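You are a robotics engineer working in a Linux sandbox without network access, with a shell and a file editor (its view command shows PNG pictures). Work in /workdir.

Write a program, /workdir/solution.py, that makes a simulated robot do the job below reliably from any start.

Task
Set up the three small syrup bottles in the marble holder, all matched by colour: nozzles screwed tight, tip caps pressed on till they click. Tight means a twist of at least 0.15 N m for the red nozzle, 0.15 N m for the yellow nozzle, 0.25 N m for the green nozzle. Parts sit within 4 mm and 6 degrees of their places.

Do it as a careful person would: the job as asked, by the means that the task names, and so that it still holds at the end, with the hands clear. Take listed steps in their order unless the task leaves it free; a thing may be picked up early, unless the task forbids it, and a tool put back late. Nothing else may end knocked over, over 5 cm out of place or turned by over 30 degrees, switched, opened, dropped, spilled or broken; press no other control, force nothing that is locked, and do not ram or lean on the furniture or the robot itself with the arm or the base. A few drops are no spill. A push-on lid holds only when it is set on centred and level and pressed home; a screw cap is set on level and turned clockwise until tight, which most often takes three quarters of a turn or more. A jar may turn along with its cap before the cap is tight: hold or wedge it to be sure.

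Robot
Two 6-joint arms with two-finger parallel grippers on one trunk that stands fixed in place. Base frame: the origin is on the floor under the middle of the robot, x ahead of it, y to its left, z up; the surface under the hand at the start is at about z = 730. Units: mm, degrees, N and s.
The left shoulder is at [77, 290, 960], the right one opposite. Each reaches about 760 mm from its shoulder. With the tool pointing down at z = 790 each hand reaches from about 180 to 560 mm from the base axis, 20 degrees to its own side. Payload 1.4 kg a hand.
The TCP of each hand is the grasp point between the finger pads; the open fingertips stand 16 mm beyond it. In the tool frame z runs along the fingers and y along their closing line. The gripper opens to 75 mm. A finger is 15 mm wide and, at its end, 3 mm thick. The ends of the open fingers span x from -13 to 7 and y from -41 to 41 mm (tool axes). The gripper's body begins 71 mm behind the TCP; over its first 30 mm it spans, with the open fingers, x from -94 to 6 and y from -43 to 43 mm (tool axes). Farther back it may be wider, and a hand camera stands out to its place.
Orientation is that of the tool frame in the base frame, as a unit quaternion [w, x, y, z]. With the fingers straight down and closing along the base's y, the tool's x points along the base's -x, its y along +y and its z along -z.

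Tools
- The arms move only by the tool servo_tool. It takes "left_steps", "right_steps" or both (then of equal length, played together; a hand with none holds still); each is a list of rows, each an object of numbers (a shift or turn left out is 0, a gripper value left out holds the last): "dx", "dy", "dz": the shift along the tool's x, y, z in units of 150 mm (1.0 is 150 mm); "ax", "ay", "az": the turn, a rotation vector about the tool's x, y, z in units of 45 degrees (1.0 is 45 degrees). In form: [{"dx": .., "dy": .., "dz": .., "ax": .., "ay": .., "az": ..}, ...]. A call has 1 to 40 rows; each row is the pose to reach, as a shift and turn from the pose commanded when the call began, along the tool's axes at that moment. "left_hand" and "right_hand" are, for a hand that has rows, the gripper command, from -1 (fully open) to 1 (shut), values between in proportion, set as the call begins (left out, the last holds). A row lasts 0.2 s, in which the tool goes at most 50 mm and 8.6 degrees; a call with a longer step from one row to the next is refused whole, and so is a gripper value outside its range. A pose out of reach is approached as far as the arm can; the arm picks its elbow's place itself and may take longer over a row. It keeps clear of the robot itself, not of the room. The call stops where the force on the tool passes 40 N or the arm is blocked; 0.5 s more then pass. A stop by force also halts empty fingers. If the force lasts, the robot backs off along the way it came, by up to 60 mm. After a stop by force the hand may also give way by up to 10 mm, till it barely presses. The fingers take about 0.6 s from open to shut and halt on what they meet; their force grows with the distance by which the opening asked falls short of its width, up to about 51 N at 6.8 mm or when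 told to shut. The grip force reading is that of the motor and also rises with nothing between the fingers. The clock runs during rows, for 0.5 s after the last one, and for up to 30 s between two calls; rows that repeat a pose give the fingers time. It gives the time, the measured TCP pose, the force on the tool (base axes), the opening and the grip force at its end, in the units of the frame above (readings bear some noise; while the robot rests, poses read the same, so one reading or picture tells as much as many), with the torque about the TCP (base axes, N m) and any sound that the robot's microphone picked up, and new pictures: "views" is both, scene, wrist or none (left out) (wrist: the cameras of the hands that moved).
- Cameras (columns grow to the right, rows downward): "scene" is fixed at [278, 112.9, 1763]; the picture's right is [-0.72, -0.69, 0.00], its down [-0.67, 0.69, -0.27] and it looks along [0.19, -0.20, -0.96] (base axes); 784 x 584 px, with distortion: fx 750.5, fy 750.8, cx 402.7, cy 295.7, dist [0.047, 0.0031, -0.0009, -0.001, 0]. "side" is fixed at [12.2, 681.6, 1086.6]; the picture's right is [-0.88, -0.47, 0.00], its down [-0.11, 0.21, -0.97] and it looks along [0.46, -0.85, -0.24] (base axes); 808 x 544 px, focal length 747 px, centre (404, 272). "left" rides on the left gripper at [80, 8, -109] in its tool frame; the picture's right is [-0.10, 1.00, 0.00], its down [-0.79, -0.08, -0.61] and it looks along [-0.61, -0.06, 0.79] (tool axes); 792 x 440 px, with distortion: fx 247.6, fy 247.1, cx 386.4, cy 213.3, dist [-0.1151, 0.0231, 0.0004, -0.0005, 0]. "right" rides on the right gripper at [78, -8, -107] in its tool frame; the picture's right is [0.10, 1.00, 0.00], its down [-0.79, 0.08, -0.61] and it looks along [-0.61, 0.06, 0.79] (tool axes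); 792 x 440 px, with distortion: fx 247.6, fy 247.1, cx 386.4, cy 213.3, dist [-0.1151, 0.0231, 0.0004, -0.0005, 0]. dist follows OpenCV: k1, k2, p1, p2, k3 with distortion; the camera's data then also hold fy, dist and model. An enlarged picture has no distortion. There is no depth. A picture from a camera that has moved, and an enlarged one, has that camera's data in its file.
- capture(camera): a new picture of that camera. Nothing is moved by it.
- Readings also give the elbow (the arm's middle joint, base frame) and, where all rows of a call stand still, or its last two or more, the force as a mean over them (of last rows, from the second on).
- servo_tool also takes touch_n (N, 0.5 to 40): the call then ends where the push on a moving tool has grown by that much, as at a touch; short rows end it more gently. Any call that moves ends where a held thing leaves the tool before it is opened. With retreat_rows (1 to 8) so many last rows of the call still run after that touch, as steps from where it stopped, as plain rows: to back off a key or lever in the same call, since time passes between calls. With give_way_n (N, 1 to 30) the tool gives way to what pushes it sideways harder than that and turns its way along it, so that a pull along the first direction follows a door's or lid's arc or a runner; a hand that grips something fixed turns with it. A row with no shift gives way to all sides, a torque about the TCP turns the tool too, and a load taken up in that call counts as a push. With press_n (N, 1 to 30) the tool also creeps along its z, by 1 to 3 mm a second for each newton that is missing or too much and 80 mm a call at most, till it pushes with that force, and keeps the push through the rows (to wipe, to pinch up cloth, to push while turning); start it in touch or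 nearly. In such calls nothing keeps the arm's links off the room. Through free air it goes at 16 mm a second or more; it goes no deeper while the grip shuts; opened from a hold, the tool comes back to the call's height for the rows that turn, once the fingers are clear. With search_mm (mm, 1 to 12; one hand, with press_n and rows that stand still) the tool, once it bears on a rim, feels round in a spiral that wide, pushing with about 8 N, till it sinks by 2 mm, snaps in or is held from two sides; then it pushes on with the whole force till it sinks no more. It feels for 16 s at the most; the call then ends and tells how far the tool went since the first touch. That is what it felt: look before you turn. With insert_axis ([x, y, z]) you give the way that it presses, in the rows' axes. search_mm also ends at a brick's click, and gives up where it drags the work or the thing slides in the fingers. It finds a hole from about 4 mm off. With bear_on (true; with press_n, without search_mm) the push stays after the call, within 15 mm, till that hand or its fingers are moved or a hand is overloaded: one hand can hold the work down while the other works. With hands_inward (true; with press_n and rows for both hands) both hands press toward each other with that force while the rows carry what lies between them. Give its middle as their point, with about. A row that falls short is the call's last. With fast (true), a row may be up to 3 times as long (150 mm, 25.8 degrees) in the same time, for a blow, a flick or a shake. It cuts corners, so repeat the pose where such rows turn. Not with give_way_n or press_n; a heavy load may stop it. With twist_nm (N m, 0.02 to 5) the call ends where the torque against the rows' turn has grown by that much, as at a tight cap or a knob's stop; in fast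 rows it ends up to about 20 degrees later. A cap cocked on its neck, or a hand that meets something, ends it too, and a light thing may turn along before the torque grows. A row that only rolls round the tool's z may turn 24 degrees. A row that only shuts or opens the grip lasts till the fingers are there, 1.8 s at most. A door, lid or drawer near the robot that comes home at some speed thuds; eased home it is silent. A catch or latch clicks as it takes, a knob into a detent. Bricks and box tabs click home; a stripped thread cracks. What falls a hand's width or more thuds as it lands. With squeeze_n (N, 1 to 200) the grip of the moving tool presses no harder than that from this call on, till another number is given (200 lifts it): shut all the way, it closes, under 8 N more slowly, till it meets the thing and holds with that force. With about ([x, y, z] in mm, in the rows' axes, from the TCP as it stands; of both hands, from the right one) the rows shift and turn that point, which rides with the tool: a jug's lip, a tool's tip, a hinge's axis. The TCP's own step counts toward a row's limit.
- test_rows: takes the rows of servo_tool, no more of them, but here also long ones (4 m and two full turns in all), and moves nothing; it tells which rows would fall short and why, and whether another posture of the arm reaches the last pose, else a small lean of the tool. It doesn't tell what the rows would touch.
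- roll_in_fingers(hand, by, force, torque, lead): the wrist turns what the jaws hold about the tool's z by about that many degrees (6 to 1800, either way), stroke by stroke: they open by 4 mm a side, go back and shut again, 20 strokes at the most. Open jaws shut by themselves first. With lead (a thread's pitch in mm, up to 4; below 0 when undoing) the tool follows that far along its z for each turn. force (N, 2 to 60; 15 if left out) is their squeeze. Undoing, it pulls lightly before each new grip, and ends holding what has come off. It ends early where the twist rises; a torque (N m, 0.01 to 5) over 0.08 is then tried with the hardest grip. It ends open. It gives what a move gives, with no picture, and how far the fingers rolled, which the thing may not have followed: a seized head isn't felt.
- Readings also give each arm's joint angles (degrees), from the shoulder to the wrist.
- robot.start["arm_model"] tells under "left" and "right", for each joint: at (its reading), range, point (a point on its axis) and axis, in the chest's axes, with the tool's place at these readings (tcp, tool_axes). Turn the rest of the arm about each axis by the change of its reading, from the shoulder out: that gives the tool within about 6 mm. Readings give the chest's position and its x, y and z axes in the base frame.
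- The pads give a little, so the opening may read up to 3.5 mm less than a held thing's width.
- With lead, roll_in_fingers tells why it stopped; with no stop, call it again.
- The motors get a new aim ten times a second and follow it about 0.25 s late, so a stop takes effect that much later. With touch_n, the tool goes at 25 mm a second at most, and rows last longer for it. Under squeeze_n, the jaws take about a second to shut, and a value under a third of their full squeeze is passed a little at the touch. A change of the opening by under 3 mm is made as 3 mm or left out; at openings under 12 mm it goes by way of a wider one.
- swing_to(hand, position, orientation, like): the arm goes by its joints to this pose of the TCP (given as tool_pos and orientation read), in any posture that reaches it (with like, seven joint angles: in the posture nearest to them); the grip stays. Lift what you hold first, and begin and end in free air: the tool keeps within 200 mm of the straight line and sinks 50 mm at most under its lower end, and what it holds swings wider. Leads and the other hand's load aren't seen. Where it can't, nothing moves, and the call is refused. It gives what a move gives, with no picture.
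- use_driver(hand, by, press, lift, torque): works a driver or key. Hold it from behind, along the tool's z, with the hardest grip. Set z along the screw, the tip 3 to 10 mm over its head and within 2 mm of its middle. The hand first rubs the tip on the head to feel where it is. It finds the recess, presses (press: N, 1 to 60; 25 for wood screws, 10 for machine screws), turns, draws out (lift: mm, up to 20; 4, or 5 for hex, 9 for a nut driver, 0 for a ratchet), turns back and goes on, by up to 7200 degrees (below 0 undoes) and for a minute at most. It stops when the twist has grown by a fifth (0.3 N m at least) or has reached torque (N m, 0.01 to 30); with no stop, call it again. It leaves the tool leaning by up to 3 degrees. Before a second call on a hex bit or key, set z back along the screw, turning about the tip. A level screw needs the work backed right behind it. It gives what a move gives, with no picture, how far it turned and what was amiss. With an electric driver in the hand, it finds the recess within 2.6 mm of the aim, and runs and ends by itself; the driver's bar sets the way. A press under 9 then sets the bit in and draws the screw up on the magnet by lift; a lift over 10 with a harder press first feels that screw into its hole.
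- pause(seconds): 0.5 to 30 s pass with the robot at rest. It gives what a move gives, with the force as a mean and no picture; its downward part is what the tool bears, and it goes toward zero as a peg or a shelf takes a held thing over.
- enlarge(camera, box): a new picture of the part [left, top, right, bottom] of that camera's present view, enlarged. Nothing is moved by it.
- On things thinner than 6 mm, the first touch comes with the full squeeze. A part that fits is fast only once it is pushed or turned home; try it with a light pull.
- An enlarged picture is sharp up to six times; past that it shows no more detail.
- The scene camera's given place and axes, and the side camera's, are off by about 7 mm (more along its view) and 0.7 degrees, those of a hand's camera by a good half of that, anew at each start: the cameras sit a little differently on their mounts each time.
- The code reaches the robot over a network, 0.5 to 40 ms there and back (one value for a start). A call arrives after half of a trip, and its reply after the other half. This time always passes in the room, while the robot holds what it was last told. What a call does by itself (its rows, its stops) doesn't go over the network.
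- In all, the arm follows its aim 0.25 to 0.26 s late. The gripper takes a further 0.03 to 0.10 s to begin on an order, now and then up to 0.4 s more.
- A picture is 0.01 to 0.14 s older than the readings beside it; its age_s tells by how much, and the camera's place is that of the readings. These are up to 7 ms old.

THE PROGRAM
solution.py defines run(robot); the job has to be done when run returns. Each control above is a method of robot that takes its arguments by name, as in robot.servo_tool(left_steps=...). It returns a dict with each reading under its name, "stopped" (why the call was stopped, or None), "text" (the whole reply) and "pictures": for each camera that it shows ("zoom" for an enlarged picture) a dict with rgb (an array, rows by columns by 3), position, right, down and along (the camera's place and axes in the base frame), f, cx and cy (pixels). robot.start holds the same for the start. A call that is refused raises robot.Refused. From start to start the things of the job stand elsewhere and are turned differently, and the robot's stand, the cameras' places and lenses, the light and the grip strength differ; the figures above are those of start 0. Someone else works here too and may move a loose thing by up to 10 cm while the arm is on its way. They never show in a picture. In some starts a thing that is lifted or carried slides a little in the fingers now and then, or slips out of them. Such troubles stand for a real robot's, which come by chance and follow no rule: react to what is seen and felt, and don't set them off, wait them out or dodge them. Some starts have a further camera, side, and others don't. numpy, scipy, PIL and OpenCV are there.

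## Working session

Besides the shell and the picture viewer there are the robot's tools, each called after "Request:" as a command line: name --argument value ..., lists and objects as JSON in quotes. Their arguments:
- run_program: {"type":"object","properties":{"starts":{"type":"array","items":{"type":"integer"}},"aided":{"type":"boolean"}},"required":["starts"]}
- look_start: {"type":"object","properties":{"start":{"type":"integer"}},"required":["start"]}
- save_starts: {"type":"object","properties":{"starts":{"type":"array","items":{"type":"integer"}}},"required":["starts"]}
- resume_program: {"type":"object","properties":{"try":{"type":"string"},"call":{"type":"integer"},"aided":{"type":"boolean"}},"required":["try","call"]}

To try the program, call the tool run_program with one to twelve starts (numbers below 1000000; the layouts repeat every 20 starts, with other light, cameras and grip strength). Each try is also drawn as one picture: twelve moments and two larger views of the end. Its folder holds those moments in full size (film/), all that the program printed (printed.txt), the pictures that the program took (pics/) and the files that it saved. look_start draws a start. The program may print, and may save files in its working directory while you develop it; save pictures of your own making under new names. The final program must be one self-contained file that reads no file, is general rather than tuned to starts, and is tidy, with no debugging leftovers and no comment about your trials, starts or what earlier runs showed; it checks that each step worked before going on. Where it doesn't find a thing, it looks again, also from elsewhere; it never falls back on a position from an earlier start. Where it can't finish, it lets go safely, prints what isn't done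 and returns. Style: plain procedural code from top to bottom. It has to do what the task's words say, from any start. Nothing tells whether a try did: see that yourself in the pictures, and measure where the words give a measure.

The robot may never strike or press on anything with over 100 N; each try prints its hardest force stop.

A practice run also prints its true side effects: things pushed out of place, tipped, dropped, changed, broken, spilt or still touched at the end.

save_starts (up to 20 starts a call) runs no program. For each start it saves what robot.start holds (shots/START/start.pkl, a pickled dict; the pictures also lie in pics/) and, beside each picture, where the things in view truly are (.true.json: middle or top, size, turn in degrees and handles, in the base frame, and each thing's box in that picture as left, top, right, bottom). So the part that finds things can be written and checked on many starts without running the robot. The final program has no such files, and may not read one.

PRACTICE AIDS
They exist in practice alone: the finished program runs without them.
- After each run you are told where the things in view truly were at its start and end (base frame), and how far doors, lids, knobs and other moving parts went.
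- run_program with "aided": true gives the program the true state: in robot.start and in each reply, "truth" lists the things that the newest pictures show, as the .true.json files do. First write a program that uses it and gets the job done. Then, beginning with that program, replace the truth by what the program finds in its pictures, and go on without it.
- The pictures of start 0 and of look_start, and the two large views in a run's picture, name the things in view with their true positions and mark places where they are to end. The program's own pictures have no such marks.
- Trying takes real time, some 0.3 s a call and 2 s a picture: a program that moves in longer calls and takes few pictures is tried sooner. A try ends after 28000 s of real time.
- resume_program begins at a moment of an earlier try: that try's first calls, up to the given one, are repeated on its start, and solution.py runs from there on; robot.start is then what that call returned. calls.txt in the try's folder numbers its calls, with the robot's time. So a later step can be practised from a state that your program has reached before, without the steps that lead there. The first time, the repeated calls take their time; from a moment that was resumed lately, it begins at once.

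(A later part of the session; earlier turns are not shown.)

```bash
cd /workdir && cat src/d_plan.py src/e_grip.py
```

```text
# ---------------------------------------------------------------- planning

TRAVEL_HEIGHT = 126.0
PARK = DEG * np.array([-30, 5, 102, 70, 90, -30])
SURVEY = DEG * np.array([[-5, 15, 103, 47, 73, -42], [51, 11, 119, 37, 122, -96], [52, 18, 91, 61, 94, 44],
                         [50, 28, 80, 73, 111, 70], [1, 13, 120, 58, 59, 70]])


@cache
def hand_balls(hand, gap):
    """Balls (x, y, z, radius) that make up a gripper with its camera; on the fingers they are points."""
    balls = []
    for z in (15, 9, 2, -6, -15, -25, -36, -50):
        far = np.interp(z, (-50, -38, -12, 15), (-94, -60, -27, -5))
        thickness = np.interp(z, (-48, -12, 15), (25, 7, 3))
        balls += [(x, s * (gap / 2 + out), z, 0) for x in np.linspace(7, far, int((7 - far) / 14) + 2)
                  for s in (-1, 1) for out in (0, thickness)]
    balls += [(x, s * max(gap / 2 + 10, 30), -70, 16) for x in (-80, -56, -32, -8) for s in (-1, 0, 1)]
    balls += [(-44, 0, z, 33) for z in (-105, -135, -165)] + [(x, 0, -122, 8) for x in (0, 20, 40, 60)]
    return np.array(balls + [(-80, 0, -98, 16), (*CAMERA_BALL - 8 * SIDE[hand] * EY, 18)], float)


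def arm_balls(hand, q, gap, load=()):
    """Balls in the base frame that make up an arm, and the parts (kind, pose in the hand) in it."""
    c = world.calibration[hand]
    T, (elbow, pitch, wrist, motor) = links(hand, q + joint_errors(hand, q, c))
    own = hand_balls(hand, round(gap))
    arm = np.vstack([np.linspace(elbow, pitch, 7), (wrist + pitch) / 2, np.linspace(wrist, motor, 3)])
    points = [apply(T, own[:, :3]), arm] + [apply(T @ at, np.vstack(SOLIDS[kind])[::2]) for kind, at in load]
    points = apply(foot_error(hand, c), np.vstack(points))
    return points, np.r_[own[:, 3], np.full(len(arm), 41), np.zeros(len(points) - len(own) - len(arm))]


def load_of(hand):
    back = inverse(tool(hand))
    return [(thing.kind, back @ place_of(thing)) for thing in world.things.values() if root_of(thing).hand == hand]


def resting_things(but=()):
    return [thing for thing in world.things.values()
            if root_of(thing).hand is None and all(thing is not spared for spared in but)]


def clearances(points, radii, things):
    """The least distance from balls to each of these things."""
    return np.array([(distance_to(thing, points) - radii).min() for thing in things] + [99])


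def cells(points):
    return tuple(np.clip(np.rint((points[..., k] - axis[0]) / CELL).astype(int), 0, len(axis) - 1)
                 for k, axis in enumerate((CHART_X, CHART_Y)))


def intrusion(points, radii):
    """How deep balls reach into what is charted, or into the robot's trunk."""
    heights = world.chart[cells(points)]
    x, _, z = points.T
    trunk = np.maximum(np.minimum(160 - x, 855 - z), np.minimum(115 - x, 1040 - z)) + radii
    return max(((TABLE + heights - points[:, 2] + radii) * (heights > 0)).max() / 3, trunk.max(), 0)


def arm_distance(one, other):
    """The least distance between two sets of balls."""
    squares = (one[0] ** 2).sum(1)[:, None] + (other[0] ** 2).sum(1) - 2 * one[0] @ other[0].T
    return (np.sqrt(np.maximum(squares, 0)) - one[1][:, None] - other[1]).min()


def crowding(rooms):
    """A cost for small clearances; infinite for a collision."""
    return np.inf if min(rooms) < 1.5 else 0.15 * (np.maximum(14 - np.array(rooms), 0) ** 2).sum()


def reach_cost(hand, T):
    """A cost for a pose's nearness to the limits of the joints; infinite beyond them."""
    room = leeway(hand, joints_for(hand, T))
    return np.inf if room < 2 else 0.15 * max(12 - room, 0) ** 2


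def pose_cost(hand, T, gap, but=()):
    """How bad it would be to have a hand at T, amid all things but these."""
    cost = reach_cost(hand, T)
    if cost == np.inf:
        return cost
    points, radii = arm_balls(hand, joints_for(hand, T), gap)
    above_table = (points[:, 2] - radii)[radii > 0].min() - TABLE
    return cost + crowding([*clearances(points, radii, resting_things(but)), above_table]) + intrusion(points, radii)


def between(start, end, most):
    """Values from start to end, in steps no longer than most."""
    n = int(np.ceil(max(np.max(abs(end - start) / most), 1)))
    return [start + (end - start) * k / n for k in range(1, n + 1)]


def best_way(hand, ways, room):
    """Of ways (cost, joint angles along it), a cheap one that keeps about this much room."""
    gap, load, things, mate = gap_of(hand), load_of(hand), resting_things(), other_hand(hand)
    mate_balls = arm_balls(mate, joints(mate), gap_of(mate), load_of(mate))

    def lacks(q):
        points, radii = arm_balls(hand, q, gap, load)
        return np.maximum([*(room - clearances(points, radii, things)), intrusion(points, radii),
                           room + 12 - arm_distance((points, radii), mate_balls),
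                           10 * (1 - leeway(hand, q))], 0)

    best_cost, best = np.inf, None
    for trial, (cost, path) in enumerate(ways):
        if trial == 0:
            allowed = np.maximum(lacks(joints(hand)), lacks(path[-1]))
        if cost < best_cost:
            along = np.array([lacks(q) for q in path])
            excess = np.maximum(along - allowed - 1.5, 0).max(0).sum()
            cost += 12 * excess + along.sum() / 20
            if cost < best_cost and excess < 0.6 * room:
                best_cost, best = cost, path
        if best_cost < 20 + trial:
            break
    if best is None:
        raise Trouble(f"no free way for the {hand} hand")
    return [true_tool(hand, q) for q in best]


def high_ways(hand, goal):
    """Ways to the pose goal that go up, across at a height that clears a bottle, and down."""
    gap, load, random = gap_of(hand), load_of(hand), np.random.default_rng(world.setbacks)

    def too_low(q):
        points, radii = arm_balls(hand, q, gap, load)
        return max(TABLE + TRAVEL_HEIGHT - (points[:, 2] - radii).min(), 0)

    def raised(q, extra):
        T = true_tool(hand, q)
        higher = [joints_for(hand, shift(0, 0, rise) @ T) for rise in np.arange(12, too_low(q) + extra + 12, 12)]
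        return [q] + [step for step in higher if leeway(hand, step) > 1]

    for trial in range(60):
        up, down = (raised(q, (0, 30, 65)[trial % 3]) for q in (joints(hand), joints_for(hand, goal)))
        via = (up[-1] + down[-1]) / 2
        if trial >= 3:
            T = nudged(true_tool(hand, via), random.normal(0, 1, 6) * (70, 70, 40, 0.1, 0.2, 0.4))
            via = np.clip(joints_for(hand, T), LIMITS[:, 0] + 10 * DEG, LIMITS[:, 1] - 10 * DEG)
        across = between(up[-1], via, 3.5 * DEG) + between(via, down[-1], 3.5 * DEG)
        yield max(map(too_low, across)) + (len(up + across + down)) / 4, up[1:] + across + down[-2::-1]


def swing_angle(hand, start, goal):
    """How far a hand has to turn about the upright from one pose to another, the way its wrist allows."""
    R = goal[:3, :3] @ start[:3, :3].T
    angle, roll = np.arctan2(R[1, 0], R[0, 0]), SIDE[hand] * (joints_for(hand, start) - joints_for(hand, goal))[5]
    return angle + 2 * np.pi * np.round((roll - angle) / (2 * np.pi))


def is_level_move(start, goal):
    return start[2, :3] @ goal[2, :3] > np.cos(15 * DEG)


def relief(room):
    """For each cell of the chart, the height that keeps this much room above all that rests there."""
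    heights = world.chart.astype(float)
    for thing in resting_things():
        for solid in SOLIDS[thing.kind]:
            corners = apply(place_of(thing), solid)
            near = within(corners[:, :2], CHART_SPOTS[..., :2], room)
            heights = np.maximum(heights, near * (corners[:, 2].max() + room - TABLE))
    return TABLE + heights


def level_ways(hand, goal):
    """Ways to the pose goal on which the load stays level and as low as it can, the low ones first."""
    start, ground, random = tool(hand), relief(11), np.random.default_rng(world.setbacks)
    points, radii = arm_balls(hand, joints(hand), gap_of(hand), load_of(hand))
    points = (points - start[:3, 3] - radii[:, None] * UP)[radii < 40]
    first, last = np.r_[start[:3, 3], 0], np.r_[goal[:3, 3], swing_angle(hand, start, goal)]
    tracks = []
    for spread in np.linspace(0, 1, 150):
        corners = np.linspace(first, last, 4)
        corners[1:3] += random.normal(0, spread, (2, 4)) * (80, 80, 0, 0.7)
        track = np.array([step for a, b in zip(corners, corners[1:]) for step in between(a, b, (14, 14, 999, 5 * DEG))])
        swept = np.array([points @ turn(UP * step[3]).T + step[:3] * (1, 1, 0) for step in track])
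        needed = np.pad((ground[cells(swept)] - swept[..., 2]).max(1), 1, "edge")
        track[:, 2] = np.max([needed[:-2], needed[1:-1], needed[2:]], 0, initial=min(first[2], last[2]))
        tracks.append((track[:, 2].max() / 3 + track[:, 2].mean() / 2 + len(track) / 4, track))
    tracks.sort(key=lambda option: option[0])
    for cost, track in tracks:
        corners = [first, np.r_[first[:2], track[0, 2], 0], *track, last]
        steps = [step for a, b in zip(corners, corners[1:]) for step in between(a, b, (15, 15, 15, 6 * DEG))]
        poses = [pose(turn(UP * step[3]) @ start[:3, :3], step[:3]) for step in steps]
        yield cost - tracks[0][0], [joints_for(hand, T) for T in poses + [goal]]


def travel(hand, goal):
    """Takes a hand to a pose, clear of all that is known; a load that stays level is carried low."""
    if load_of(hand) and is_level_move(tool(hand), goal):
        way = best_way(hand, level_ways(hand, goal), 14)
    else:
        way = best_way(hand, high_ways(hand, goal), 20)
    if follow(hand, way):
        raise Trouble(f"the {hand} hand was stopped on its way: {world.now['stopped']}")


def park(hand):
    travel(hand, true_tool(hand, PARK))


def survey():
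    """Both hands look over the table; gives the pictures, and one of each hand's open fingers."""
    sights, finger_looks = [], []
    for hand in HANDS:
        follow(hand, joint_line(hand, PARK))
    for hand in HANDS:
        set_gap(hand, 0)
        for k, q in enumerate(SURVEY):
            follow(hand, joint_line(hand, q))
            sights.append(take_look(hand))
            if k == 2:
                set_gap(hand, 75)
                finger_looks.append(zoom_on(hand, apply(tool(hand), box((7, -25), (-50, 50), (16, -25)))))
                set_gap(hand, 0)
        follow(hand, joint_line(hand, PARK))
    return sights, finger_looks


def begin(robot):
    world.robot, world.now, world.things = robot, dict(robot.start), {}
    world.setbacks, world.bad_grips, world.last_grip, world.tight = 0, [], np.eye(4), set()
    world.aim = {hand: read_pose(hand) for hand in HANDS}
    world.calibration = {hand: np.zeros(len(CALIBRATION_SD)) for hand in HANDS}
    world.mount = {hand: inverse(read_pose(hand)) @ given_pose(robot.start["pictures"][hand]) for hand in HANDS}
    world.wood = {}
    world.lens = {hand: make_look(hand, robot.start["pictures"][hand]) for hand in HANDS}
    world.wood = {}


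# ---------------------------------------------------------------- choosing grips and places

PINCH = np.array([1.0, 0.0, 8.5])
FINGER_CORNERS = np.array([(7.5, 0, 13.85), (-5, 0, 13.85), (-16, 0, 1)])
HEADINGS = np.arange(0, 360, 7.5) * DEG
TILTS = np.arange(-30, 55, 5) * DEG
GRIP_HEIGHT = {"bottle": 80.0, "nozzle": 8.0, "cap": 0.0}
WIDTH = {"bottle": 47.0, "nozzle": 39.4, "cap": 14.0}
OPENING = {"bottle": 75, "nozzle": 62, "cap": 38}
STAND_OFF = 50.0
BETWEEN_ARMS = np.array([375.0, 0.0, TABLE])


def pointing(heading, tilt):
    """The tool leaning from straight down, its fingers toward the heading and closing level."""
    return spin(UP * heading) @ spin(EY * (np.pi - tilt))


def heading_of(T):
    return np.arctan2(-T[0, 1], T[1, 1])


def swung(T, point, angle):
    """T turned about the upright through a point."""
    return shift(*point) @ spin(UP * angle) @ shift(*-np.asarray(point)) @ T


def backed_off(T):
    return T @ shift(0, 0, -STAND_OFF)


@contextmanager
def supposing(thing, at):
    """Lets a plan be weighed as if a part were somewhere else."""
    really, thing.at = thing.at, at
    try:
        yield
    finally:
        thing.at = really


def pinch(kind, at, heading, tilt):
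    """The tool pose that pinches a part, with the fingertips just above the part's lowest point."""
    T = shift(*apply(at, UP * GRIP_HEIGHT[kind])) @ pointing(heading, tilt) @ shift(*-PINCH)
    lowest = apply(at, SOLIDS[kind][0])[:, 2].min()
    return shift(0, 0, max(lowest + 1.8 - apply(T, FINGER_CORNERS)[:, 2].min(), 0)) @ T


def placing(T, at, point, up=UP):
    """The pose nearest to T that has a part, held at this place, at a point with its own direction up on top."""
    R = turn_onto((T @ at)[:3, :3] @ up, UP) @ T[:3, :3]
    return pose(R, point - R @ at[:3, 3])


def swing_cost(hand, start, goal):
    """A cost for carrying a part level from one pose to another; infinite if the arm can't."""
    if not is_level_move(start, goal):
        return 0
    step = np.r_[(goal - start)[:3, 3], 0, 0, swing_angle(hand, start, goal)]
    on_the_way = [shift(0, 0, 30) @ nudged(start, step * share) for share in (0.25, 0.5, 0.75)]
    return abs(step[5]) / (40 * DEG) + max(reach_cost(hand, T) for T in on_the_way) / 2


def best_place(hand, start, thing, held, point, up):
    """The cost and the pose of the best heading for a hand, now at start, to have a held thing at a point."""
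    T, best_cost, best = placing(start, held, point, up), np.inf, None
    for option in [swung(T, point, angle) for angle in HEADINGS]:
        cost = reach_cost(hand, shift(0, 0, 42) @ option) / 2 + reach_cost(hand, option @ shift(0, 0, -25)) / 2
        if cost < best_cost:
            cost += swing_cost(hand, start, option)
        if cost < best_cost:
            cost += pose_cost(hand, option, WIDTH[thing.kind] + 8, stack_of(thing))
        if cost < best_cost:
            best_cost, best = cost, option
    return best_cost, best


def best_grip(thing, point, upright=True, hands=HANDS, tilts=TILTS):
    """The best grip for bringing a part to a point, upright or as it lies; None if there is none."""
    best, heading_sets = Record(cost=np.inf), [HEADINGS]
    if is_lying(thing.at):
        heading_sets = [[np.arctan2(thing.at[1, 2], thing.at[0, 2]) + quarter * np.pi / 2]
                        for quarter in ((0, 2) if upright else (0, 2, 1, 3))]

    def cost_of(hand, T):
        failures = sum(length(step_between(T, bad) * np.repeat((1, 80), 3)) < 25 for bad in world.bad_grips)
        cost = 15 * failures + reach_cost(hand, backed_off(T)) / 2
        return cost if cost == np.inf else cost + pose_cost(hand, T, OPENING[thing.kind], stack_of(thing))

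    for tilt, hand, headings in product(sorted(tilts, key=abs), hands, heading_sets):
        cost = abs(tilt) / (6 * DEG) + length(thing.at[:2, 3] - foot(hand)[:2]) / 60
        if cost < best.cost:
            options = [pinch(thing.kind, thing.at, heading, tilt) for heading in headings]
            costs = [cost_of(hand, T) for T in options]
            cost, T = cost + min(costs), options[np.argmin(costs)]
        if cost < best.cost:
            held = inverse(T) @ thing.at
            more, end = best_place(hand, T, thing, held, point, UP if upright else thing.at[2, :3])
            if cost + more < best.cost:
                best = Record(cost=cost + more, hand=hand, pose=T, tilt=tilt, result=end @ held)
    return best if best.cost < np.inf else None


def free_spots(but):
    """Spots in front of the robot where a part could stand, each with a cost for what is near it."""
    spots = box(np.arange(260, 500, 20), np.arange(-240, 241, 20), [TABLE])
    rooms = np.min([distance_to(thing, spots + 5 * UP) for thing in resting_things(but)], 0)
    bare = world.bare[cells(spots[:, None] + np.vstack([circle(r, 0, ANGLES[::4])[0] for r in (15, 35)]))].all(1)
    return [(max(105 - room, 0) / 4, spot) for room, spot in zip(rooms[bare], spots[bare]) if room > 42]


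def screwing_arc(hand, spot, but, mate_balls=None):
    """The longest run of headings, clockwise, over which a hand can turn the nozzle of a bottle here."""
    seat, runs = shift(*spot + UP * NOZZLE_SEAT), [[]]
    for heading in np.arctan2(*(spot - foot(hand))[1::-1]) + np.arange(130, -131, -10) * DEG:
        T = pinch("nozzle", seat, heading, 0)
        free = reach_cost(hand, T) < 6 and reach_cost(hand, shift(0, 0, 25) @ T) < np.inf
        if free:
            points, radii = arm_balls(hand, joints_for(hand, T), 54)
            free = intrusion(points, radii) < 5 and clearances(points, radii, resting_things(but)).min() > 8
        if free and mate_balls:
            free = arm_distance((points[radii > 0], radii[radii > 0]), mate_balls) > 14
        runs = runs[:-1] + [runs[-1] + [heading]] if free else runs + [[]]
    return max(runs, key=len)


def steadying_pose(spot, heading, tilt):
    """The tool pose that holds a bottle from the side, low enough to leave its neck free."""
    T = shift(*spot) @ pointing(heading, tilt)
    return shift(0, 0, TABLE + 9 - apply(T, (-96, 0, -54))[2]) @ T


def best_hold(spot, but):
    """The best way for one hand to hold a bottle at a spot while the other turns its nozzle, or None."""
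    holds = []
    for hand, heading, tilt in product(HANDS, HEADINGS, DEG * np.array([-68, -71, -74, -77, -80])):
        T = steadying_pose(spot, heading, tilt)
        cost = pose_cost(hand, T, 75, but)
        if cost < np.inf:
            cost += pose_cost(hand, T @ shift(0, 0, -40), 75, but) / 2
            holds.append(Record(cost=cost, hand=hand, pose=T))
    best = Record(cost=np.inf)
    for hold in sorted(holds, key=lambda hold: hold.cost)[:6]:
        if hold.cost < best.cost:
            balls = arm_balls(hold.hand, joints_for(hold.hand, hold.pose), WIDTH["bottle"])
            hold.arc = screwing_arc(other_hand(hold.hand), spot, but, balls)
            hold.cost += np.inf if len(hold.arc) < 5 else 3 * max(10 - len(hold.arc), 0)
            best = min(best, hold, key=lambda option: option.cost)
    return best if best.cost < np.inf else None


def best_work_spot(thing, loose_parts):
    """Where a bottle, or a nozzle with it, should stand for both hands to work on it; None if there's no room."""
    but, here, options = stack_of(thing), np.r_[thing.at[:2, 3], TABLE], []
    for cost, spot in [(-6, here)] + free_spots(but):
        cost += sum(max(125 - length((part.at[:3, 3] - spot)[:2]), 0) for part in loose_parts) / 2
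        options.append((cost + length(spot - BETWEEN_ARMS) / 10, spot))
    best_cost, best, tried = np.inf, None, []
    for cost, spot in sorted(options, key=lambda option: option[0]):
        if cost + 16 < best_cost and len(tried) < 30 and all(length(spot - other) > 25 for other in tried):
            tried.append(spot)
            hold = best_hold(spot, but)
            point = np.r_[spot[:2], thing.at[2, 3]]
            if hold and cost + hold.cost < best_cost and (spot is here or best_grip(thing, point)):
                best_cost, best = cost + hold.cost, spot
    return best
```

```bash
cd /workdir && cat src/f_act.py src/g_job.py; cat solution.py; cat dev/x.py dev/ed.py dev/last.py dev/build.sh
```

```text
# ---------------------------------------------------------------- looking again

def seek(looks, thing):
    """Seeks a resting part afresh in these pictures; a nozzle on its bottle is sought by the bottle."""
    lowest = min(stack_of(thing), key=lambda part: place_of(part)[2, 3])
    found = detect_holder(looks) if thing.kind == "holder" else detect(looks, lowest.kind, lowest.colour)
    if found is None or found.fit < 0.5:
        return False
    if thing.kind == "holder":
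        turned = (found.at[:3, 0] @ thing.at[:3, 0]) + label_evidence(looks, found) < 0
        found.at = found.at @ spin(UP * np.pi * turned)
    if lowest is thing:
        thing.at, thing.sd = found.at, found.sd
    else:
        thing.at[:2, 3] = found.at[:2, 3]
    return True


def look_around(hand):
    """Checks that the parts near a hand are where they were, and follows those that have been moved."""
    look = take_look(hand)
    for thing in resting_things():
        if thing.bearer is None and length((thing.at - look.eye)[:3, 3]) < 380:
            twin = new_thing(thing.kind, thing.colour, thing.at, sd=thing.sd)
            adjust([look], [twin], (7, 3, 1.5))
            if twin.shown > 25 and twin.fit < 0.3:
                seek([look], thing)
            elif twin.fit > 0.6 and length((twin.at - thing.at)[:3, 3]) > 5:
                thing.at = twin.at


def look_closely(hand, things):
    """Fits these parts to an enlarged picture, and gives the picture; they have to be about where expected."""
    shapes = [SYRUP[24:] - UP * drop for drop in (0, 32)]
    points = [apply(place_of(thing), np.vstack(shapes if thing.kind == "bottle" else SOLIDS[thing.kind]))
              for thing in things]
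    look = zoom_on(hand, np.vstack([np.vstack(points) + step for step in 5 * np.vstack([np.eye(3), -np.eye(3)])]))
    starts = [thing.at for thing in things]
    for reaches in ((4, 2, 1.2, 1.2), (10, 5, 2.5, 1.2, 1.2)) if look else ():
        adjust([look], things, reaches)
        if all(thing.fit > 0.4 for thing in things):
            return look
        for thing, start in zip(things, starts):
            thing.at = start
    raise Trouble(f"the {name_of(min(things, key=lambda thing: thing.fit))} isn't seen where it should be")


# ---------------------------------------------------------------- taking and putting

SQUEEZE = {"bottle": 35, "nozzle": 40, "cap": 35}


def height_of(thing):
    return place_of(thing)[2, 3] - TABLE


def make_way_for(hand):
    mate = other_hand(hand)
    if abs(joints(mate) - PARK).max() > 15 * DEG:
        park(mate)


def shut_on(hand, thing, squeeze=None):
    """Shuts the fingers on a part between them, and checks that they have it."""
    at = inverse(tool(hand)) @ thing.at
    by_ends = abs(at[1, 2]) > 0.7
    gap = set_gap(hand, 0, squeeze or SQUEEZE[thing.kind])
    if not -4.5 < gap - (20 if by_ends else WIDTH[thing.kind]) < 2.5:
        raise Trouble(f"the {hand} hand shut to {gap} mm on the {name_of(thing)}")
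    axis = at[:3, 2] * (EY if by_ends else 1 - EY)
    thing.origin, thing.at = thing.at, pose(turn_onto(at[:3, 2], axis) @ at[:3, :3], at[:3, 3] * (1 - EY))
    thing.hand, thing.sd, thing.gap = hand, HELD_SD, gap


def is_held(thing):
    return abs(gap_of(thing.hand) - thing.gap) < 3


def check_held(thing):
    if not is_held(thing):
        raise Trouble(f"the {name_of(thing)} has slipped out of the {thing.hand} hand")


def let_go(thing, gap=None):
    """Opens the fingers on a part that is borne by something else."""
    hand, T = thing.hand, place_of(thing)
    relax(hand)
    set_gap(hand, gap or OPENING[thing.kind])
    axis = T[:3, 2] * (1 - UP if is_lying(T) else UP)
    thing.at, thing.hand = pose(turn_onto(T[:3, 2], axis) @ T[:3, :3], T[:3, 3]), None
    thing.sd = LYING_SD if is_lying(T) else STANDING_SD if T[2, 3] < TABLE + 50 else MOUNTED_SD


def withdraw(hand):
    """Draws the open fingers back from a part, as far as the arm can."""
    T = tool(hand)
    way = [T @ shift(0, 0, -back) for back in np.arange(10, STAND_OFF + 1, 10)]
    way = list(takewhile(lambda step: leeway(hand, joints_for(hand, step)) > 1, way))
    if way:
        move(hand, way[-1])


def take(thing, point, upright=True, hands=HANDS, tilts=TILTS):
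    """Picks a part up with a grip that can bring it to a point; gives False if there is none."""
    for _ in range(5):
        grip = best_grip(thing, point, upright, hands, tilts)
        if grip is None:
            return False
        hand, planned, world.last_grip = grip.hand, thing.at.copy(), grip.pose
        make_way_for(hand)
        set_gap(hand, OPENING[thing.kind])
        travel(hand, backed_off(grip.pose))
        look_around(hand)
        if length((thing.at - planned)[:3, 3]) > 12 or thing.at[:3, 2] @ planned[:3, 2] < 0.9:
            continue
        look = look_closely(hand, [thing])
        turned = (thing.at @ inverse(planned))[:3, :3] if is_lying(planned) else np.eye(3)
        if thing.kind == "cap" and hole_evidence([look], thing) < 0:
            thing.at = thing.at @ spin(EY * np.pi)
            if upright:
                continue
        T = pinch(thing.kind, thing.at, heading_of(pose(turned) @ grip.pose), grip.tilt)
        if pose_cost(hand, T, OPENING[thing.kind], stack_of(thing)) == np.inf:
            continue
        move(hand, T @ shift(0, 0, -14))
        if settle(hand, T, 1.2, 3) > 4.5:
            raise Trouble(f"the {hand} hand doesn't get round the {name_of(thing)}")
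        shut_on(hand, thing)
        move(hand, shift(0, 0, 10) @ tool(hand))
        check_held(thing)
        return True
    raise Trouble(f"the {name_of(thing)} keeps changing its place")


def bring(thing, point, rise, up=UP):
    """Carries a held part till it is some way above a point, coming from the best side."""
    hand = thing.hand
    cost, T = best_place(hand, tool(hand), thing, thing.at, point, up)
    if cost == np.inf:
        raise Trouble(f"the {hand} hand can't bring the {name_of(thing)} to its place")
    travel(hand, shift(0, 0, rise) @ T)
    check_held(thing)


def put_down(thing, spot):
    """Sets a held part on a spot of the table, the same side up as it was taken."""
    hand, up, point = thing.hand, thing.origin[2, :3], np.r_[spot[:2], thing.origin[2, 3]]
    bring(thing, point, 10, up)
    T = placing(tool(hand), thing.at, point + 5 * UP, up)
    settle(hand, T, 1.5, 2)
    move(hand, shift(0, 0, -8) @ T, 4)
    let_go(thing)
    thing.at[2, 3] = point[2]
    withdraw(hand)


def move_over(thing, spot):
    if not take(thing, np.r_[spot[:2], thing.at[2, 3]], upright=False):
        raise Trouble(f"the {name_of(thing)} is out of reach")
    put_down(thing, spot)


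def handier_spot(thing, point, hands, tilts):
    """A spot to which a part can be moved, and from which it can go on upright to a point."""
    options = [(cost + min(abs(length((spot - foot(hand))[:2]) - 370) for hand in hands) / 8
                + length(spot - thing.at[:3, 3]) / 12, spot) for cost, spot in free_spots([thing])]
    best_cost, best, tried = np.inf, None, []
    for cost, spot in sorted(options, key=lambda option: option[0]):
        if len(tried) < 8 and cost + 40 < best_cost and all(length(spot - other) > 45 for other in tried):
            tried.append(spot)
            first = best_grip(thing, np.r_[spot[:2], thing.at[2, 3]], upright=False)
            with supposing(thing, first.result if first else thing.at):
                second = first and best_grip(thing, point, True, hands, tilts)
            if second and cost + first.cost + second.cost < best_cost:
                best_cost, best = cost + first.cost + second.cost, spot
    if best is None:
        raise Trouble(f"the {name_of(thing)} can't be taken the right way round")
    return best


def fetch(thing, point, hands=HANDS, tilts=TILTS):
    """Picks a part up so that it can stand at a point; if need be, it is first moved to a handier spot."""
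    for _ in range(3):
        if take(thing, point, True, hands, tilts):
            return thing.hand
        move_over(thing, handier_spot(thing, point, hands, tilts))
    raise Trouble(f"the {name_of(thing)} can't be taken the right way round")


def line_up(thing, mouth, point):
    """Brings a held part's mouth, a point on its axis, as near to a point as the soft joints allow."""
    hand, at = thing.hand, thing.at @ shift(0, 0, mouth)
    for _ in range(9):
        T, wanted = tool(hand), placing(tool(hand), at, point)
        error = point - (T @ at)[:3, 3]
        if length(step_between(T, wanted)[3:]) > 0.9 * DEG:
            move(hand, wanted)
        elif length(error[:2]) > 0.6 or abs(error[2]) > 1.5:
            move(hand, shift(*error) @ T)
        else:
            break


# ---------------------------------------------------------------- the nozzle

TIGHTENING_TORQUE = 0.46


def stand_for_work(thing, loose_parts):
    """Sees to it that a bottle, or a nozzle with it, stands where both hands can work on it."""
    spot = best_work_spot(thing, loose_parts)
    if spot is None:
        raise Trouble(f"there is no room to work on the {thing.colour} bottle")
    if length((spot - thing.at[:3, 3])[:2]) > 5:
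        move_over(thing, spot)


def screw_path(nozzle, angle, push, step=8 * DEG, wobble=0.0):
    """Tool poses that turn a held nozzle clockwise and push it down by some mm."""
    point = place_of(nozzle)[:3, 3]
    T = placing(tool(nozzle.hand), nozzle.at, point)
    return [shift(*wobble * np.sin(np.pi * a / angle) * (turn(UP * 4 * np.pi * a / angle) @ EX)
                  - UP * (push + PITCH * a / (2 * np.pi))) @ swung(T, point, -a) for a in between(0, angle, step)]


def turn_left_to(hand, heading):
    """How far a hand can still turn clockwise before it has this heading."""
    T = tool(hand)
    return -swing_angle(hand, T, swung(T, T[:3, 3], heading - heading_of(T)))


def set_nozzle_on(nozzle, bottle, cap):
    """Takes a nozzle to its bottle, and turns it on the rim till it drops onto the thread."""
    stand_for_work(bottle, [nozzle, cap])
    spot = bottle.at[:3, 3].copy()
    arcs = {hand: screwing_arc(hand, spot, [nozzle, bottle]) for hand in HANDS}
    hands = [hand for hand in HANDS if len(arcs[hand]) >= min(10, max(map(len, arcs.values())))]
    hand = fetch(nozzle, spot + UP * NOZZLE_SEAT, hands, [0])
    above = bottle.at[:3, 3] + UP * (NECK_TOP + 9)
    if length((above - spot)[:2]) > 15 or not arcs[hand]:
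        raise Trouble(f"the {name_of(bottle)} has been moved")
    T = placing(tool(hand), nozzle.at, above)
    travel(hand, swung(T, above, arcs[hand][0] - heading_of(T)))
    check_held(nozzle)
    look_around(hand)
    if length(bottle.at[:2, 3] - above[:2]) > 15:
        raise Trouble(f"the {name_of(bottle)} has been moved")
    for _ in range(4):
        look_closely(hand, [nozzle, bottle])
        for rise in (5, 1.5):
            line_up(nozzle, 0, bottle.at[:3, 3] + UP * (NECK_TOP + rise))
        start = tool(hand)
        move(hand, shift(0, 0, -9) @ start)
        for angle, step, wobble in ((25 * DEG, 8 * DEG, 0), (60 * DEG, 4 * DEG, 2.8)):
            bear(hand, screw_path(nozzle, angle, 5, step, wobble))
            note('turned', hand, nozzle)
            check_held(nozzle)
            if height_of(nozzle) < NECK_TOP - 4.5:
                bottle.bearer, bottle.at, bottle.sd = nozzle, shift(0, 0, -NOZZLE_SEAT - 3), FIXED_SD
                nozzle.origin = place_of(nozzle)
                relax(hand)
                follow(hand, screw_path(nozzle, max(turn_left_to(hand, arcs[hand][-1]), 10 * DEG), 15))
                note('ran', hand, nozzle)
                let_go(nozzle, 56)
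                return withdraw(hand)
        relax(hand)
        move(hand, shift(0, 0, 10) @ tool(hand))
        move(hand, shift(0, 0, 8) @ start)
        check_held(nozzle)
    raise Trouble(f"the {name_of(nozzle)} doesn't go onto its bottle")


def steady(nozzle, cap):
    """One hand takes hold of a nozzle's bottle from the side; gives the plan of that hold."""
    for _ in range(3):
        spot = np.r_[nozzle.at[:2, 3], TABLE]
        hold = best_hold(spot, stack_of(nozzle))
        if hold is None:
            stand_for_work(nozzle, [cap])
            continue
        make_way_for(hold.hand)
        set_gap(hold.hand, OPENING["bottle"])
        travel(hold.hand, hold.pose @ shift(0, 0, -40))
        look_around(hold.hand)
        if length(nozzle.at[:2, 3] - spot[:2]) < 15:
            look_closely(hold.hand, [nozzle])
            settle(hold.hand, shift(*nozzle.at[:2, 3] - spot[:2], 0) @ hold.pose, 1.2)
            if abs(set_gap(hold.hand, 0) - WIDTH["bottle"]) > 5:
                break
            follow(hold.hand, [shift(0, 0, -2.5) @ tool(hold.hand)])
            return hold
    raise Trouble(f"the {nozzle.colour} bottle can't be held")


def grip_again(hand, nozzle, heading):
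    """Takes a new hold of a nozzle on its bottle, the open fingers being round it or just above."""
    start, goal = (pinch("nozzle", nozzle.at, h, 0) for h in (heading_of(tool(hand)), heading))
    follow(hand, [swung(start, nozzle.at[:3, 3], a) for a in between(0, swing_angle(hand, start, goal), 8 * DEG)])
    look_closely(hand, [nozzle])
    settle(hand, pinch("nozzle", nozzle.at, heading, 0), 2, 2)
    shut_on(hand, nozzle, 200)


def twist_on(hand):
    """The clockwise twist between the hands, as both of them feel it."""
    return (world.now[hand + "_ft_torque"][2] - world.now[other_hand(hand) + "_ft_torque"][2]) / 2


def tightening_stroke(nozzle, heading):
    """Turns briskly till the nozzle resists, then step by step; tells whether it has become tight."""
    hand, at_rest = nozzle.hand, twist_on(nozzle.hand)
    stopped = follow(hand, screw_path(nozzle, turn_left_to(hand, heading), 2, 5 * DEG), twist_nm=0.15)
    note('stroke', hand, nozzle)
    left = turn_left_to(hand, heading)
    for T in screw_path(nozzle, left + 3 * DEG, 1, 2.5 * DEG) if stopped and left > 0 else ():
        send(hand, [links(hand, joints_for(hand, T))[0]] * 2)
        note('step %.2f' % (twist_on(hand) - at_rest), hand, nozzle)
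        if twist_on(hand) - at_rest > TIGHTENING_TORQUE:
            return True
    return False


def tighten(nozzle, bottle, cap):
    """One hand holds the bottle while the other turns its nozzle till it is tight."""
    hold = steady(nozzle, cap)
    hand, tight = other_hand(hold.hand), False
    set_gap(hand, 54)
    travel(hand, shift(0, 0, 25) @ pinch("nozzle", nozzle.at, hold.arc[0], 0))
    look_closely(hand, [nozzle])
    for _ in range(22):
        grip_again(hand, nozzle, hold.arc[0])
        tight = tightening_stroke(nozzle, hold.arc[-1])
        let_go(nozzle, 54)
        if tight or gap_of(hold.hand) < WIDTH["bottle"] - 5:
            break
    if not tight or height_of(nozzle) > NOZZLE_SEAT + 7:
        raise Trouble(f"the {name_of(nozzle)} doesn't get tight")
    world.tight.add(nozzle.colour)
    nozzle.at[2, 3], bottle.at = TABLE + NOZZLE_SEAT, shift(0, 0, -NOZZLE_SEAT)
    withdraw(hand)
    park(hand)
    relax(hold.hand)
    set_gap(hold.hand, OPENING["bottle"])
    withdraw(hold.hand)


# ---------------------------------------------------------------- the cap, and the holder

CAP_TILTS = TILTS[TILTS > -12 * DEG]


def press_cap_on(nozzle, bottle, cap):
    hand = fetch(cap, nozzle.at[:3, 3] + UP * CAP_SEAT, tilts=CAP_TILTS)
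    for _ in range(3):
        seat = nozzle.at[:3, 3] + UP * CAP_SEAT
        bring(cap, seat, 24)
        look_around(hand)
        if length(nozzle.at[:2, 3] - seat[:2]) < 12:
            break
    for _ in range(4):
        look = look_closely(hand, [cap, nozzle])
        hole_evidence([look], cap)
        tip = nozzle.at[:3, 3] + UP * NOZZLE_TIP
        for rise in (6, 2.5):
            line_up(cap, -10, tip + UP * rise)
        note('cap lined', hand, cap)
        move(hand, shift(0, 0, -12) @ tool(hand))
        note('cap lowered', hand, cap)
        if height_of(cap) - height_of(nozzle) - 10 < NOZZLE_TIP - 4:
            break
        relax(hand)
        move(hand, shift(0, 0, 10) @ tool(hand))
    for k in range(12):
        bear(hand, [shift(0, 0, -4) @ tool(hand)] * 2)
        note('press', hand, cap)
        if 'click' in world.now['text'] or world.now[hand + '_wrist_force'][2] > 30:
            break
    let_go(cap, 30)
    cap.bearer, cap.at, cap.sd = nozzle, shift(0, 0, CAP_SEAT), FIXED_SD
    withdraw(hand)


def well_of(colour):
    return apply(world.things["holder", None].at, EX * WELLS[colour])


def seat_bottle(nozzle, bottle, cap):
    holder = world.things["holder", None]
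    if not take(nozzle, well_of(nozzle.colour) + UP * (WELL_FLOOR + NOZZLE_SEAT)):
        raise Trouble(f"the {nozzle.colour} well is out of reach")
    hand = nozzle.hand
    for _ in range(4):
        well = well_of(nozzle.colour)
        bring(nozzle, well + UP * (WELL_FLOOR + NOZZLE_SEAT), HOLDER_HEIGHT - WELL_FLOOR + 12)
        look_around(hand)
        if length(well_of(nozzle.colour) - well) < 10:
            break
    for _ in range(4):
        look_closely(hand, [nozzle, bottle, holder])
        for rise in (7, 3):
            line_up(nozzle, -NOZZLE_SEAT, well_of(nozzle.colour) + UP * (HOLDER_HEIGHT + rise))
        note('over well', hand, bottle)
        move(hand, shift(0, 0, -18) @ tool(hand), 5)
        note('in well', hand, bottle)
        if height_of(bottle) < HOLDER_RIM - 4:
            break
        relax(hand)
        move(hand, shift(0, 0, 12) @ tool(hand))
    bear(hand, line(tool(hand), shift(0, 0, -4 - height_of(bottle)) @ tool(hand), 6))
    note('on floor', hand, bottle)
    let_go(nozzle, 56)
    withdraw(hand)


def find_everything():
    sights, finger_looks = survey()
    make_sense_of(sights, finger_looks)
    holder = world.things["holder", None]
    if label_evidence(sights, holder) < 0:
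        holder.at = holder.at @ spin(UP * np.pi)
    chart_table(sights)


def parts_of(colour):
    return [world.things[kind, colour] for kind in ("nozzle", "bottle", "cap")]


def note(*a):
    pass
import sys; sys.path.insert(0,'/workdir/dev')
from x import *
import core; wire(core)
from core import *
def run(robot):
    guard(1200); restore(world,robot,'/workdir/runs/014_start2/c2.pkl'); world.calls=156
    world.setbacks,world.bad_grips,world.tight=0,[],set()
    core.press_cap_on(*parts_of('red')); checkpoint(world,'c3')
    core.seat_bottle(*parts_of('red')); checkpoint(world,'c4')
    order('capture',camera='scene'); print(truth(world,*[(k,'red') for k in ('nozzle','bottle','cap')],('holder',None)))
import os; os.environ['OPENBLAS_NUM_THREADS']='1'
import sys, signal, pickle, time
sys.path.insert(0,'/workdir/dev')
import numpy as np
np.set_printoptions(precision=2,suppress=True,linewidth=170)
def guard(sec):
    sys.stdout=open('log.txt','w',buffering=1)
    def boom(*a): raise TimeoutError('wall-clock guard')
    signal.signal(signal.SIGALRM,boom); signal.alarm(sec)
def instrument(core):
    w=core.world; plain=core.order; w.calls=0; w.verbose=False
    def order(control,**k):
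        r=plain(control,**k); w.calls+=1
        if w.verbose or r.get('stopped'): print('   [%d]'%w.calls,control,{a:b for a,b in k.items() if 'steps' not in a},'stopped:',r.get('stopped'))
        return r
    core.order=order
def checkpoint(w,name):
    pickle.dump({k:v for k,v in vars(w).items() if k not in('robot','now')},open(name+'.pkl','wb')); print('checkpoint',name,'call',w.calls,flush=True)
def restore(w,robot,path):
    vars(w).update(pickle.load(open(path,'rb'))); w.robot=robot; w.now=dict(robot.start)
def tru(w,word):
    return ' '.join('%s %s yaw %s tilt %s|'%(t['name'][:12],t['centre'],t['yaw'],t['tilt']) for t in w.now.get('truth',[]) if any(x in t['name'] for x in word))
NAMES={'small tea syrup bottle':('bottle','yellow'),'small hibiscus syrup bottle':('bottle','red'),'small mint syrup bottle':('bottle','green'),'syrup holder':('holder',None)}
for c in ('red','yellow','green'): NAMES[c+' nozzle']=('nozzle',c); NAMES[c+' tip cap']=('cap',c)
def truth(w,*keys):
    t={NAMES.get(x['name']):x for x in w.now.get('truth',[])}
    return ' '.join('%s%s %s y%d t%d'%((k[1] or '-')[0],k[0][0].upper(),[int(v) for v in t[k]['centre']],t[k]['yaw'],t[k]['tilt']) for k in keys if k in t)
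def trace(core,names):
    w=core.world; w.depth=0
    def short(a):
        if hasattr(a,'kind'): return core.name_of(a)
        if isinstance(a,list) and a and hasattr(a[0],'kind'): return [core.name_of(t) for t in a]
        if isinstance(a,np.ndarray): return (a[:3,3] if a.shape==(4,4) else a).round(1) if a.size<17 else '..'
        if isinstance(a,list): return '[%d]'%len(a)
        return round(a,2) if isinstance(a,float) else a
    def wrap(n,f):
        def g(*a,**k):
            t0=time.process_time(); c0=w.calls; w.depth+=1; r='RAISED'
            try: r=f(*a,**k); return r
            finally:
                w.depth-=1; extra=''
                if n=='look_closely': extra=' '.join('%s fit %.2f/%d %s'%(core.name_of(t),t.fit,t.shown,core.place_of(t)[:3,3].round(1)) for t in a[1])+' | '+truth(w,*[(t.kind,t.colour) for t in a[1]]); r='ok' if r!='RAISED' else r
                if n=='best_grip' and r: r='%s cost %.0f head %.0f tilt %.0f'%(r.hand,r.cost,core.heading_of(r.pose)/core.DEG,r.tilt/core.DEG) if r!='RAISED' else r
                if n in('best_hold','steady') and r and r!='RAISED': r='%s cost %.0f head %.0f arc %d z %.0f'%(r.hand,r.cost,core.heading_of(r.pose)/core.DEG,len(r.arc),r.pose[2,3]-730)
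                if n=='line_up': extra='err %s'%(a[2]-(core.place_of(a[0])@core.shift(0,0,a[1]))[:3,3]).round(1)
                print('%s[%d-%d t%.0f cpu%.1f] %s'%(' '*w.depth,c0,w.calls,w.now['t'],time.process_time()-t0,n),*[short(x) for x in a[:3]],'->',short(r),extra,flush=True)
        return g
    for n in names: setattr(core,n,wrap(n,getattr(core,n)))
def wire(core):
    w=core.world; instrument(core)
    trace(core,['best_grip','take','travel','look_closely','seek','move_over','line_up','best_work_spot','hole_evidence','steady','set_nozzle_on','tighten','press_cap_on','seat_bottle'])
    def note(tag,h,t):
        F=np.array(w.now[h+'_wrist_force']); M=np.array(w.now[h+'_ft_torque']); T=core.place_of(t)
        keys={'cap':('nozzle','cap')}.get(t.kind,('bottle','nozzle'))
        print('  *[%d]'%w.calls,tag,'q7 %.0f'%(core.joints(h)[5]/core.DEG),core.name_of(t),T[:3,3].round(1),'tilt %.1f'%np.degrees(np.arccos(min(T[2,2],1))),'F',F,'Mz %.2f'%M[2],'gap',core.gap_of(h),truth(w,*[(k,t.colour) for k in keys]),flush=True)
    core.note=note
    plain=core.order
    def order(control,**k):
        r=plain(control,**k)
        for l in r.get('text','').split('\n'):
            if any(x in l for x in('sound','click','leant','out of reach','thud','crack')): print('   ![%d]'%w.calls,l[:170])
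        return r
    core.order=order
def sub(path, old, new, count=1):
    path='/workdir/src/'+path; s=open(path).read(); assert old in s, (path, old[:60]); open(path,'w').write(s.replace(old,new,count))
def cut(path, a, b, new):
    path='/workdir/src/'+path; s=open(path).read(); i=s.index(a); j=s.index(b,i+1) if b else len(s); open(path,'w').write(s[:i]+new+s[j:])
import sys,glob,cv2,numpy as np
run=glob.glob('/workdir/runs/'+sys.argv[1]+'*')[0]; P=sorted(glob.glob(run+'/pics/*.png'),key=lambda p:int(p.split('/')[-1].split('_')[0]))
P=[P[int(i)] for i in sys.argv[2:]]; print([p.split('/')[-1] for p in P])
a=[cv2.resize(cv2.imread(p),(640,356)) for p in P]
if len(a)%2: a.append(a[0]*0)
cv2.imwrite('/workdir/dev/v.png',np.vstack([np.hstack(a[i:i+2]) for i in range(0,len(a),2)]))
#!/bin/sh
cat /workdir/src/[a-z]_*.py > /workdir/dev/core.py
```

```bash
cd /workdir && cat runs/019_start2/log.txt; ls runs/019_start2/pics | tail -8; python dev/last.py 019_start2 -4 -3 -2 -1
```

```text
  [156-156 t276 cpu0.2] best_grip red cap [389.8  26.1 873.2] True -> right cost 24 head -4 tilt -5 
  [156-157 t285 cpu0.3] travel left [275.2 453.1 962.9] -> None 
  [158-159 t290 cpu0.1] travel right [ 311.7 -286.4  795. ] -> None 
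  [160-161 t290 cpu0.0] look_closely right ['red cap'] -> ok red cap fit 0.64/66 [ 304.6 -285.5  736.1] | rC [312, -287, 737] y177 t90
  [161-161 t290 cpu0.0] hole_evidence [1] red cap -> -4.0 
  [161-161 t290 cpu0.2] best_grip red cap [389.8  26.1 873.2] True -> None 
 [156-161 t290 cpu0.9] take red cap [389.8  26.1 873.2] True -> False 
 [161-161 t290 cpu0.2] best_grip red cap [ 380.  -120.   736.1] -> right cost 4 head 86 tilt 0 
 [161-161 t290 cpu0.7] best_grip red cap [389.8  26.1 873.2] True -> right cost 28 head -4 tilt 25 
   [161-161 t290 cpu0.2] best_grip red cap [ 380.  -120.   736.1] False -> right cost 4 head 86 tilt 0 
   [162-163 t300 cpu0.1] travel right [ 304.7 -284.5  794.7] -> None 
   [164-165 t300 cpu0.0] look_closely right ['red cap'] -> ok red cap fit 0.84/64 [ 305.6 -286.4  736. ] | rC [312, -287, 737] y177 t90
   [165-165 t300 cpu0.0] hole_evidence [1] red cap -> 0.0 
  [161-171 t306 cpu0.5] take red cap [ 380.  -120.   736.1] -> True 
  [171-172 t310 cpu0.4] travel right [ 380.1 -118.3  753.5] -> None 
 [161-178 t315 cpu1.0] move_over red cap [ 380. -120.  730.] -> None 
  [178-178 t315 cpu0.6] best_grip red cap [389.8  26.1 873.2] True -> right cost 28 head -3 tilt 30 
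  [179-180 t325 cpu0.1] travel right [ 353.2 -117.8  789.8] -> None 
  [181-182 t325 cpu0.0] look_closely right ['red cap'] -> ok red cap fit 0.56/66 [ 378.4 -122.3  735.8] | rC [387, -122, 737] y-93 t90
  [182-182 t325 cpu0.0] hole_evidence [1] red cap -> 3.0421038 
 [178-188 t331 cpu0.9] take red cap [389.8  26.1 873.2] True -> True 
 [188-190 t343 cpu0.1] travel right [374.5  25.7 897.2] -> None 
 [191-192 t343 cpu0.1] look_closely right ['red cap', 'red nozzle'] -> RAISED red cap fit 0.35/14 [386.6  21.9 901.3] red nozzle fit 0.20/4 [384.4  22.4 835.2] | rC [393, 21, 895] y101 t1 rN [393, 23, 857] y-62 t0
[156-192 t343 cpu4.0] press_cap_on red nozzle red bottle red cap -> RAISED 
214_right.json
214_right.png
215_zoom.json
215_zoom.png
225_right.json
225_right.png
226_zoom.json
226_zoom.png
['214_right.png', '215_zoom.png', '225_right.png', '226_zoom.png']
```

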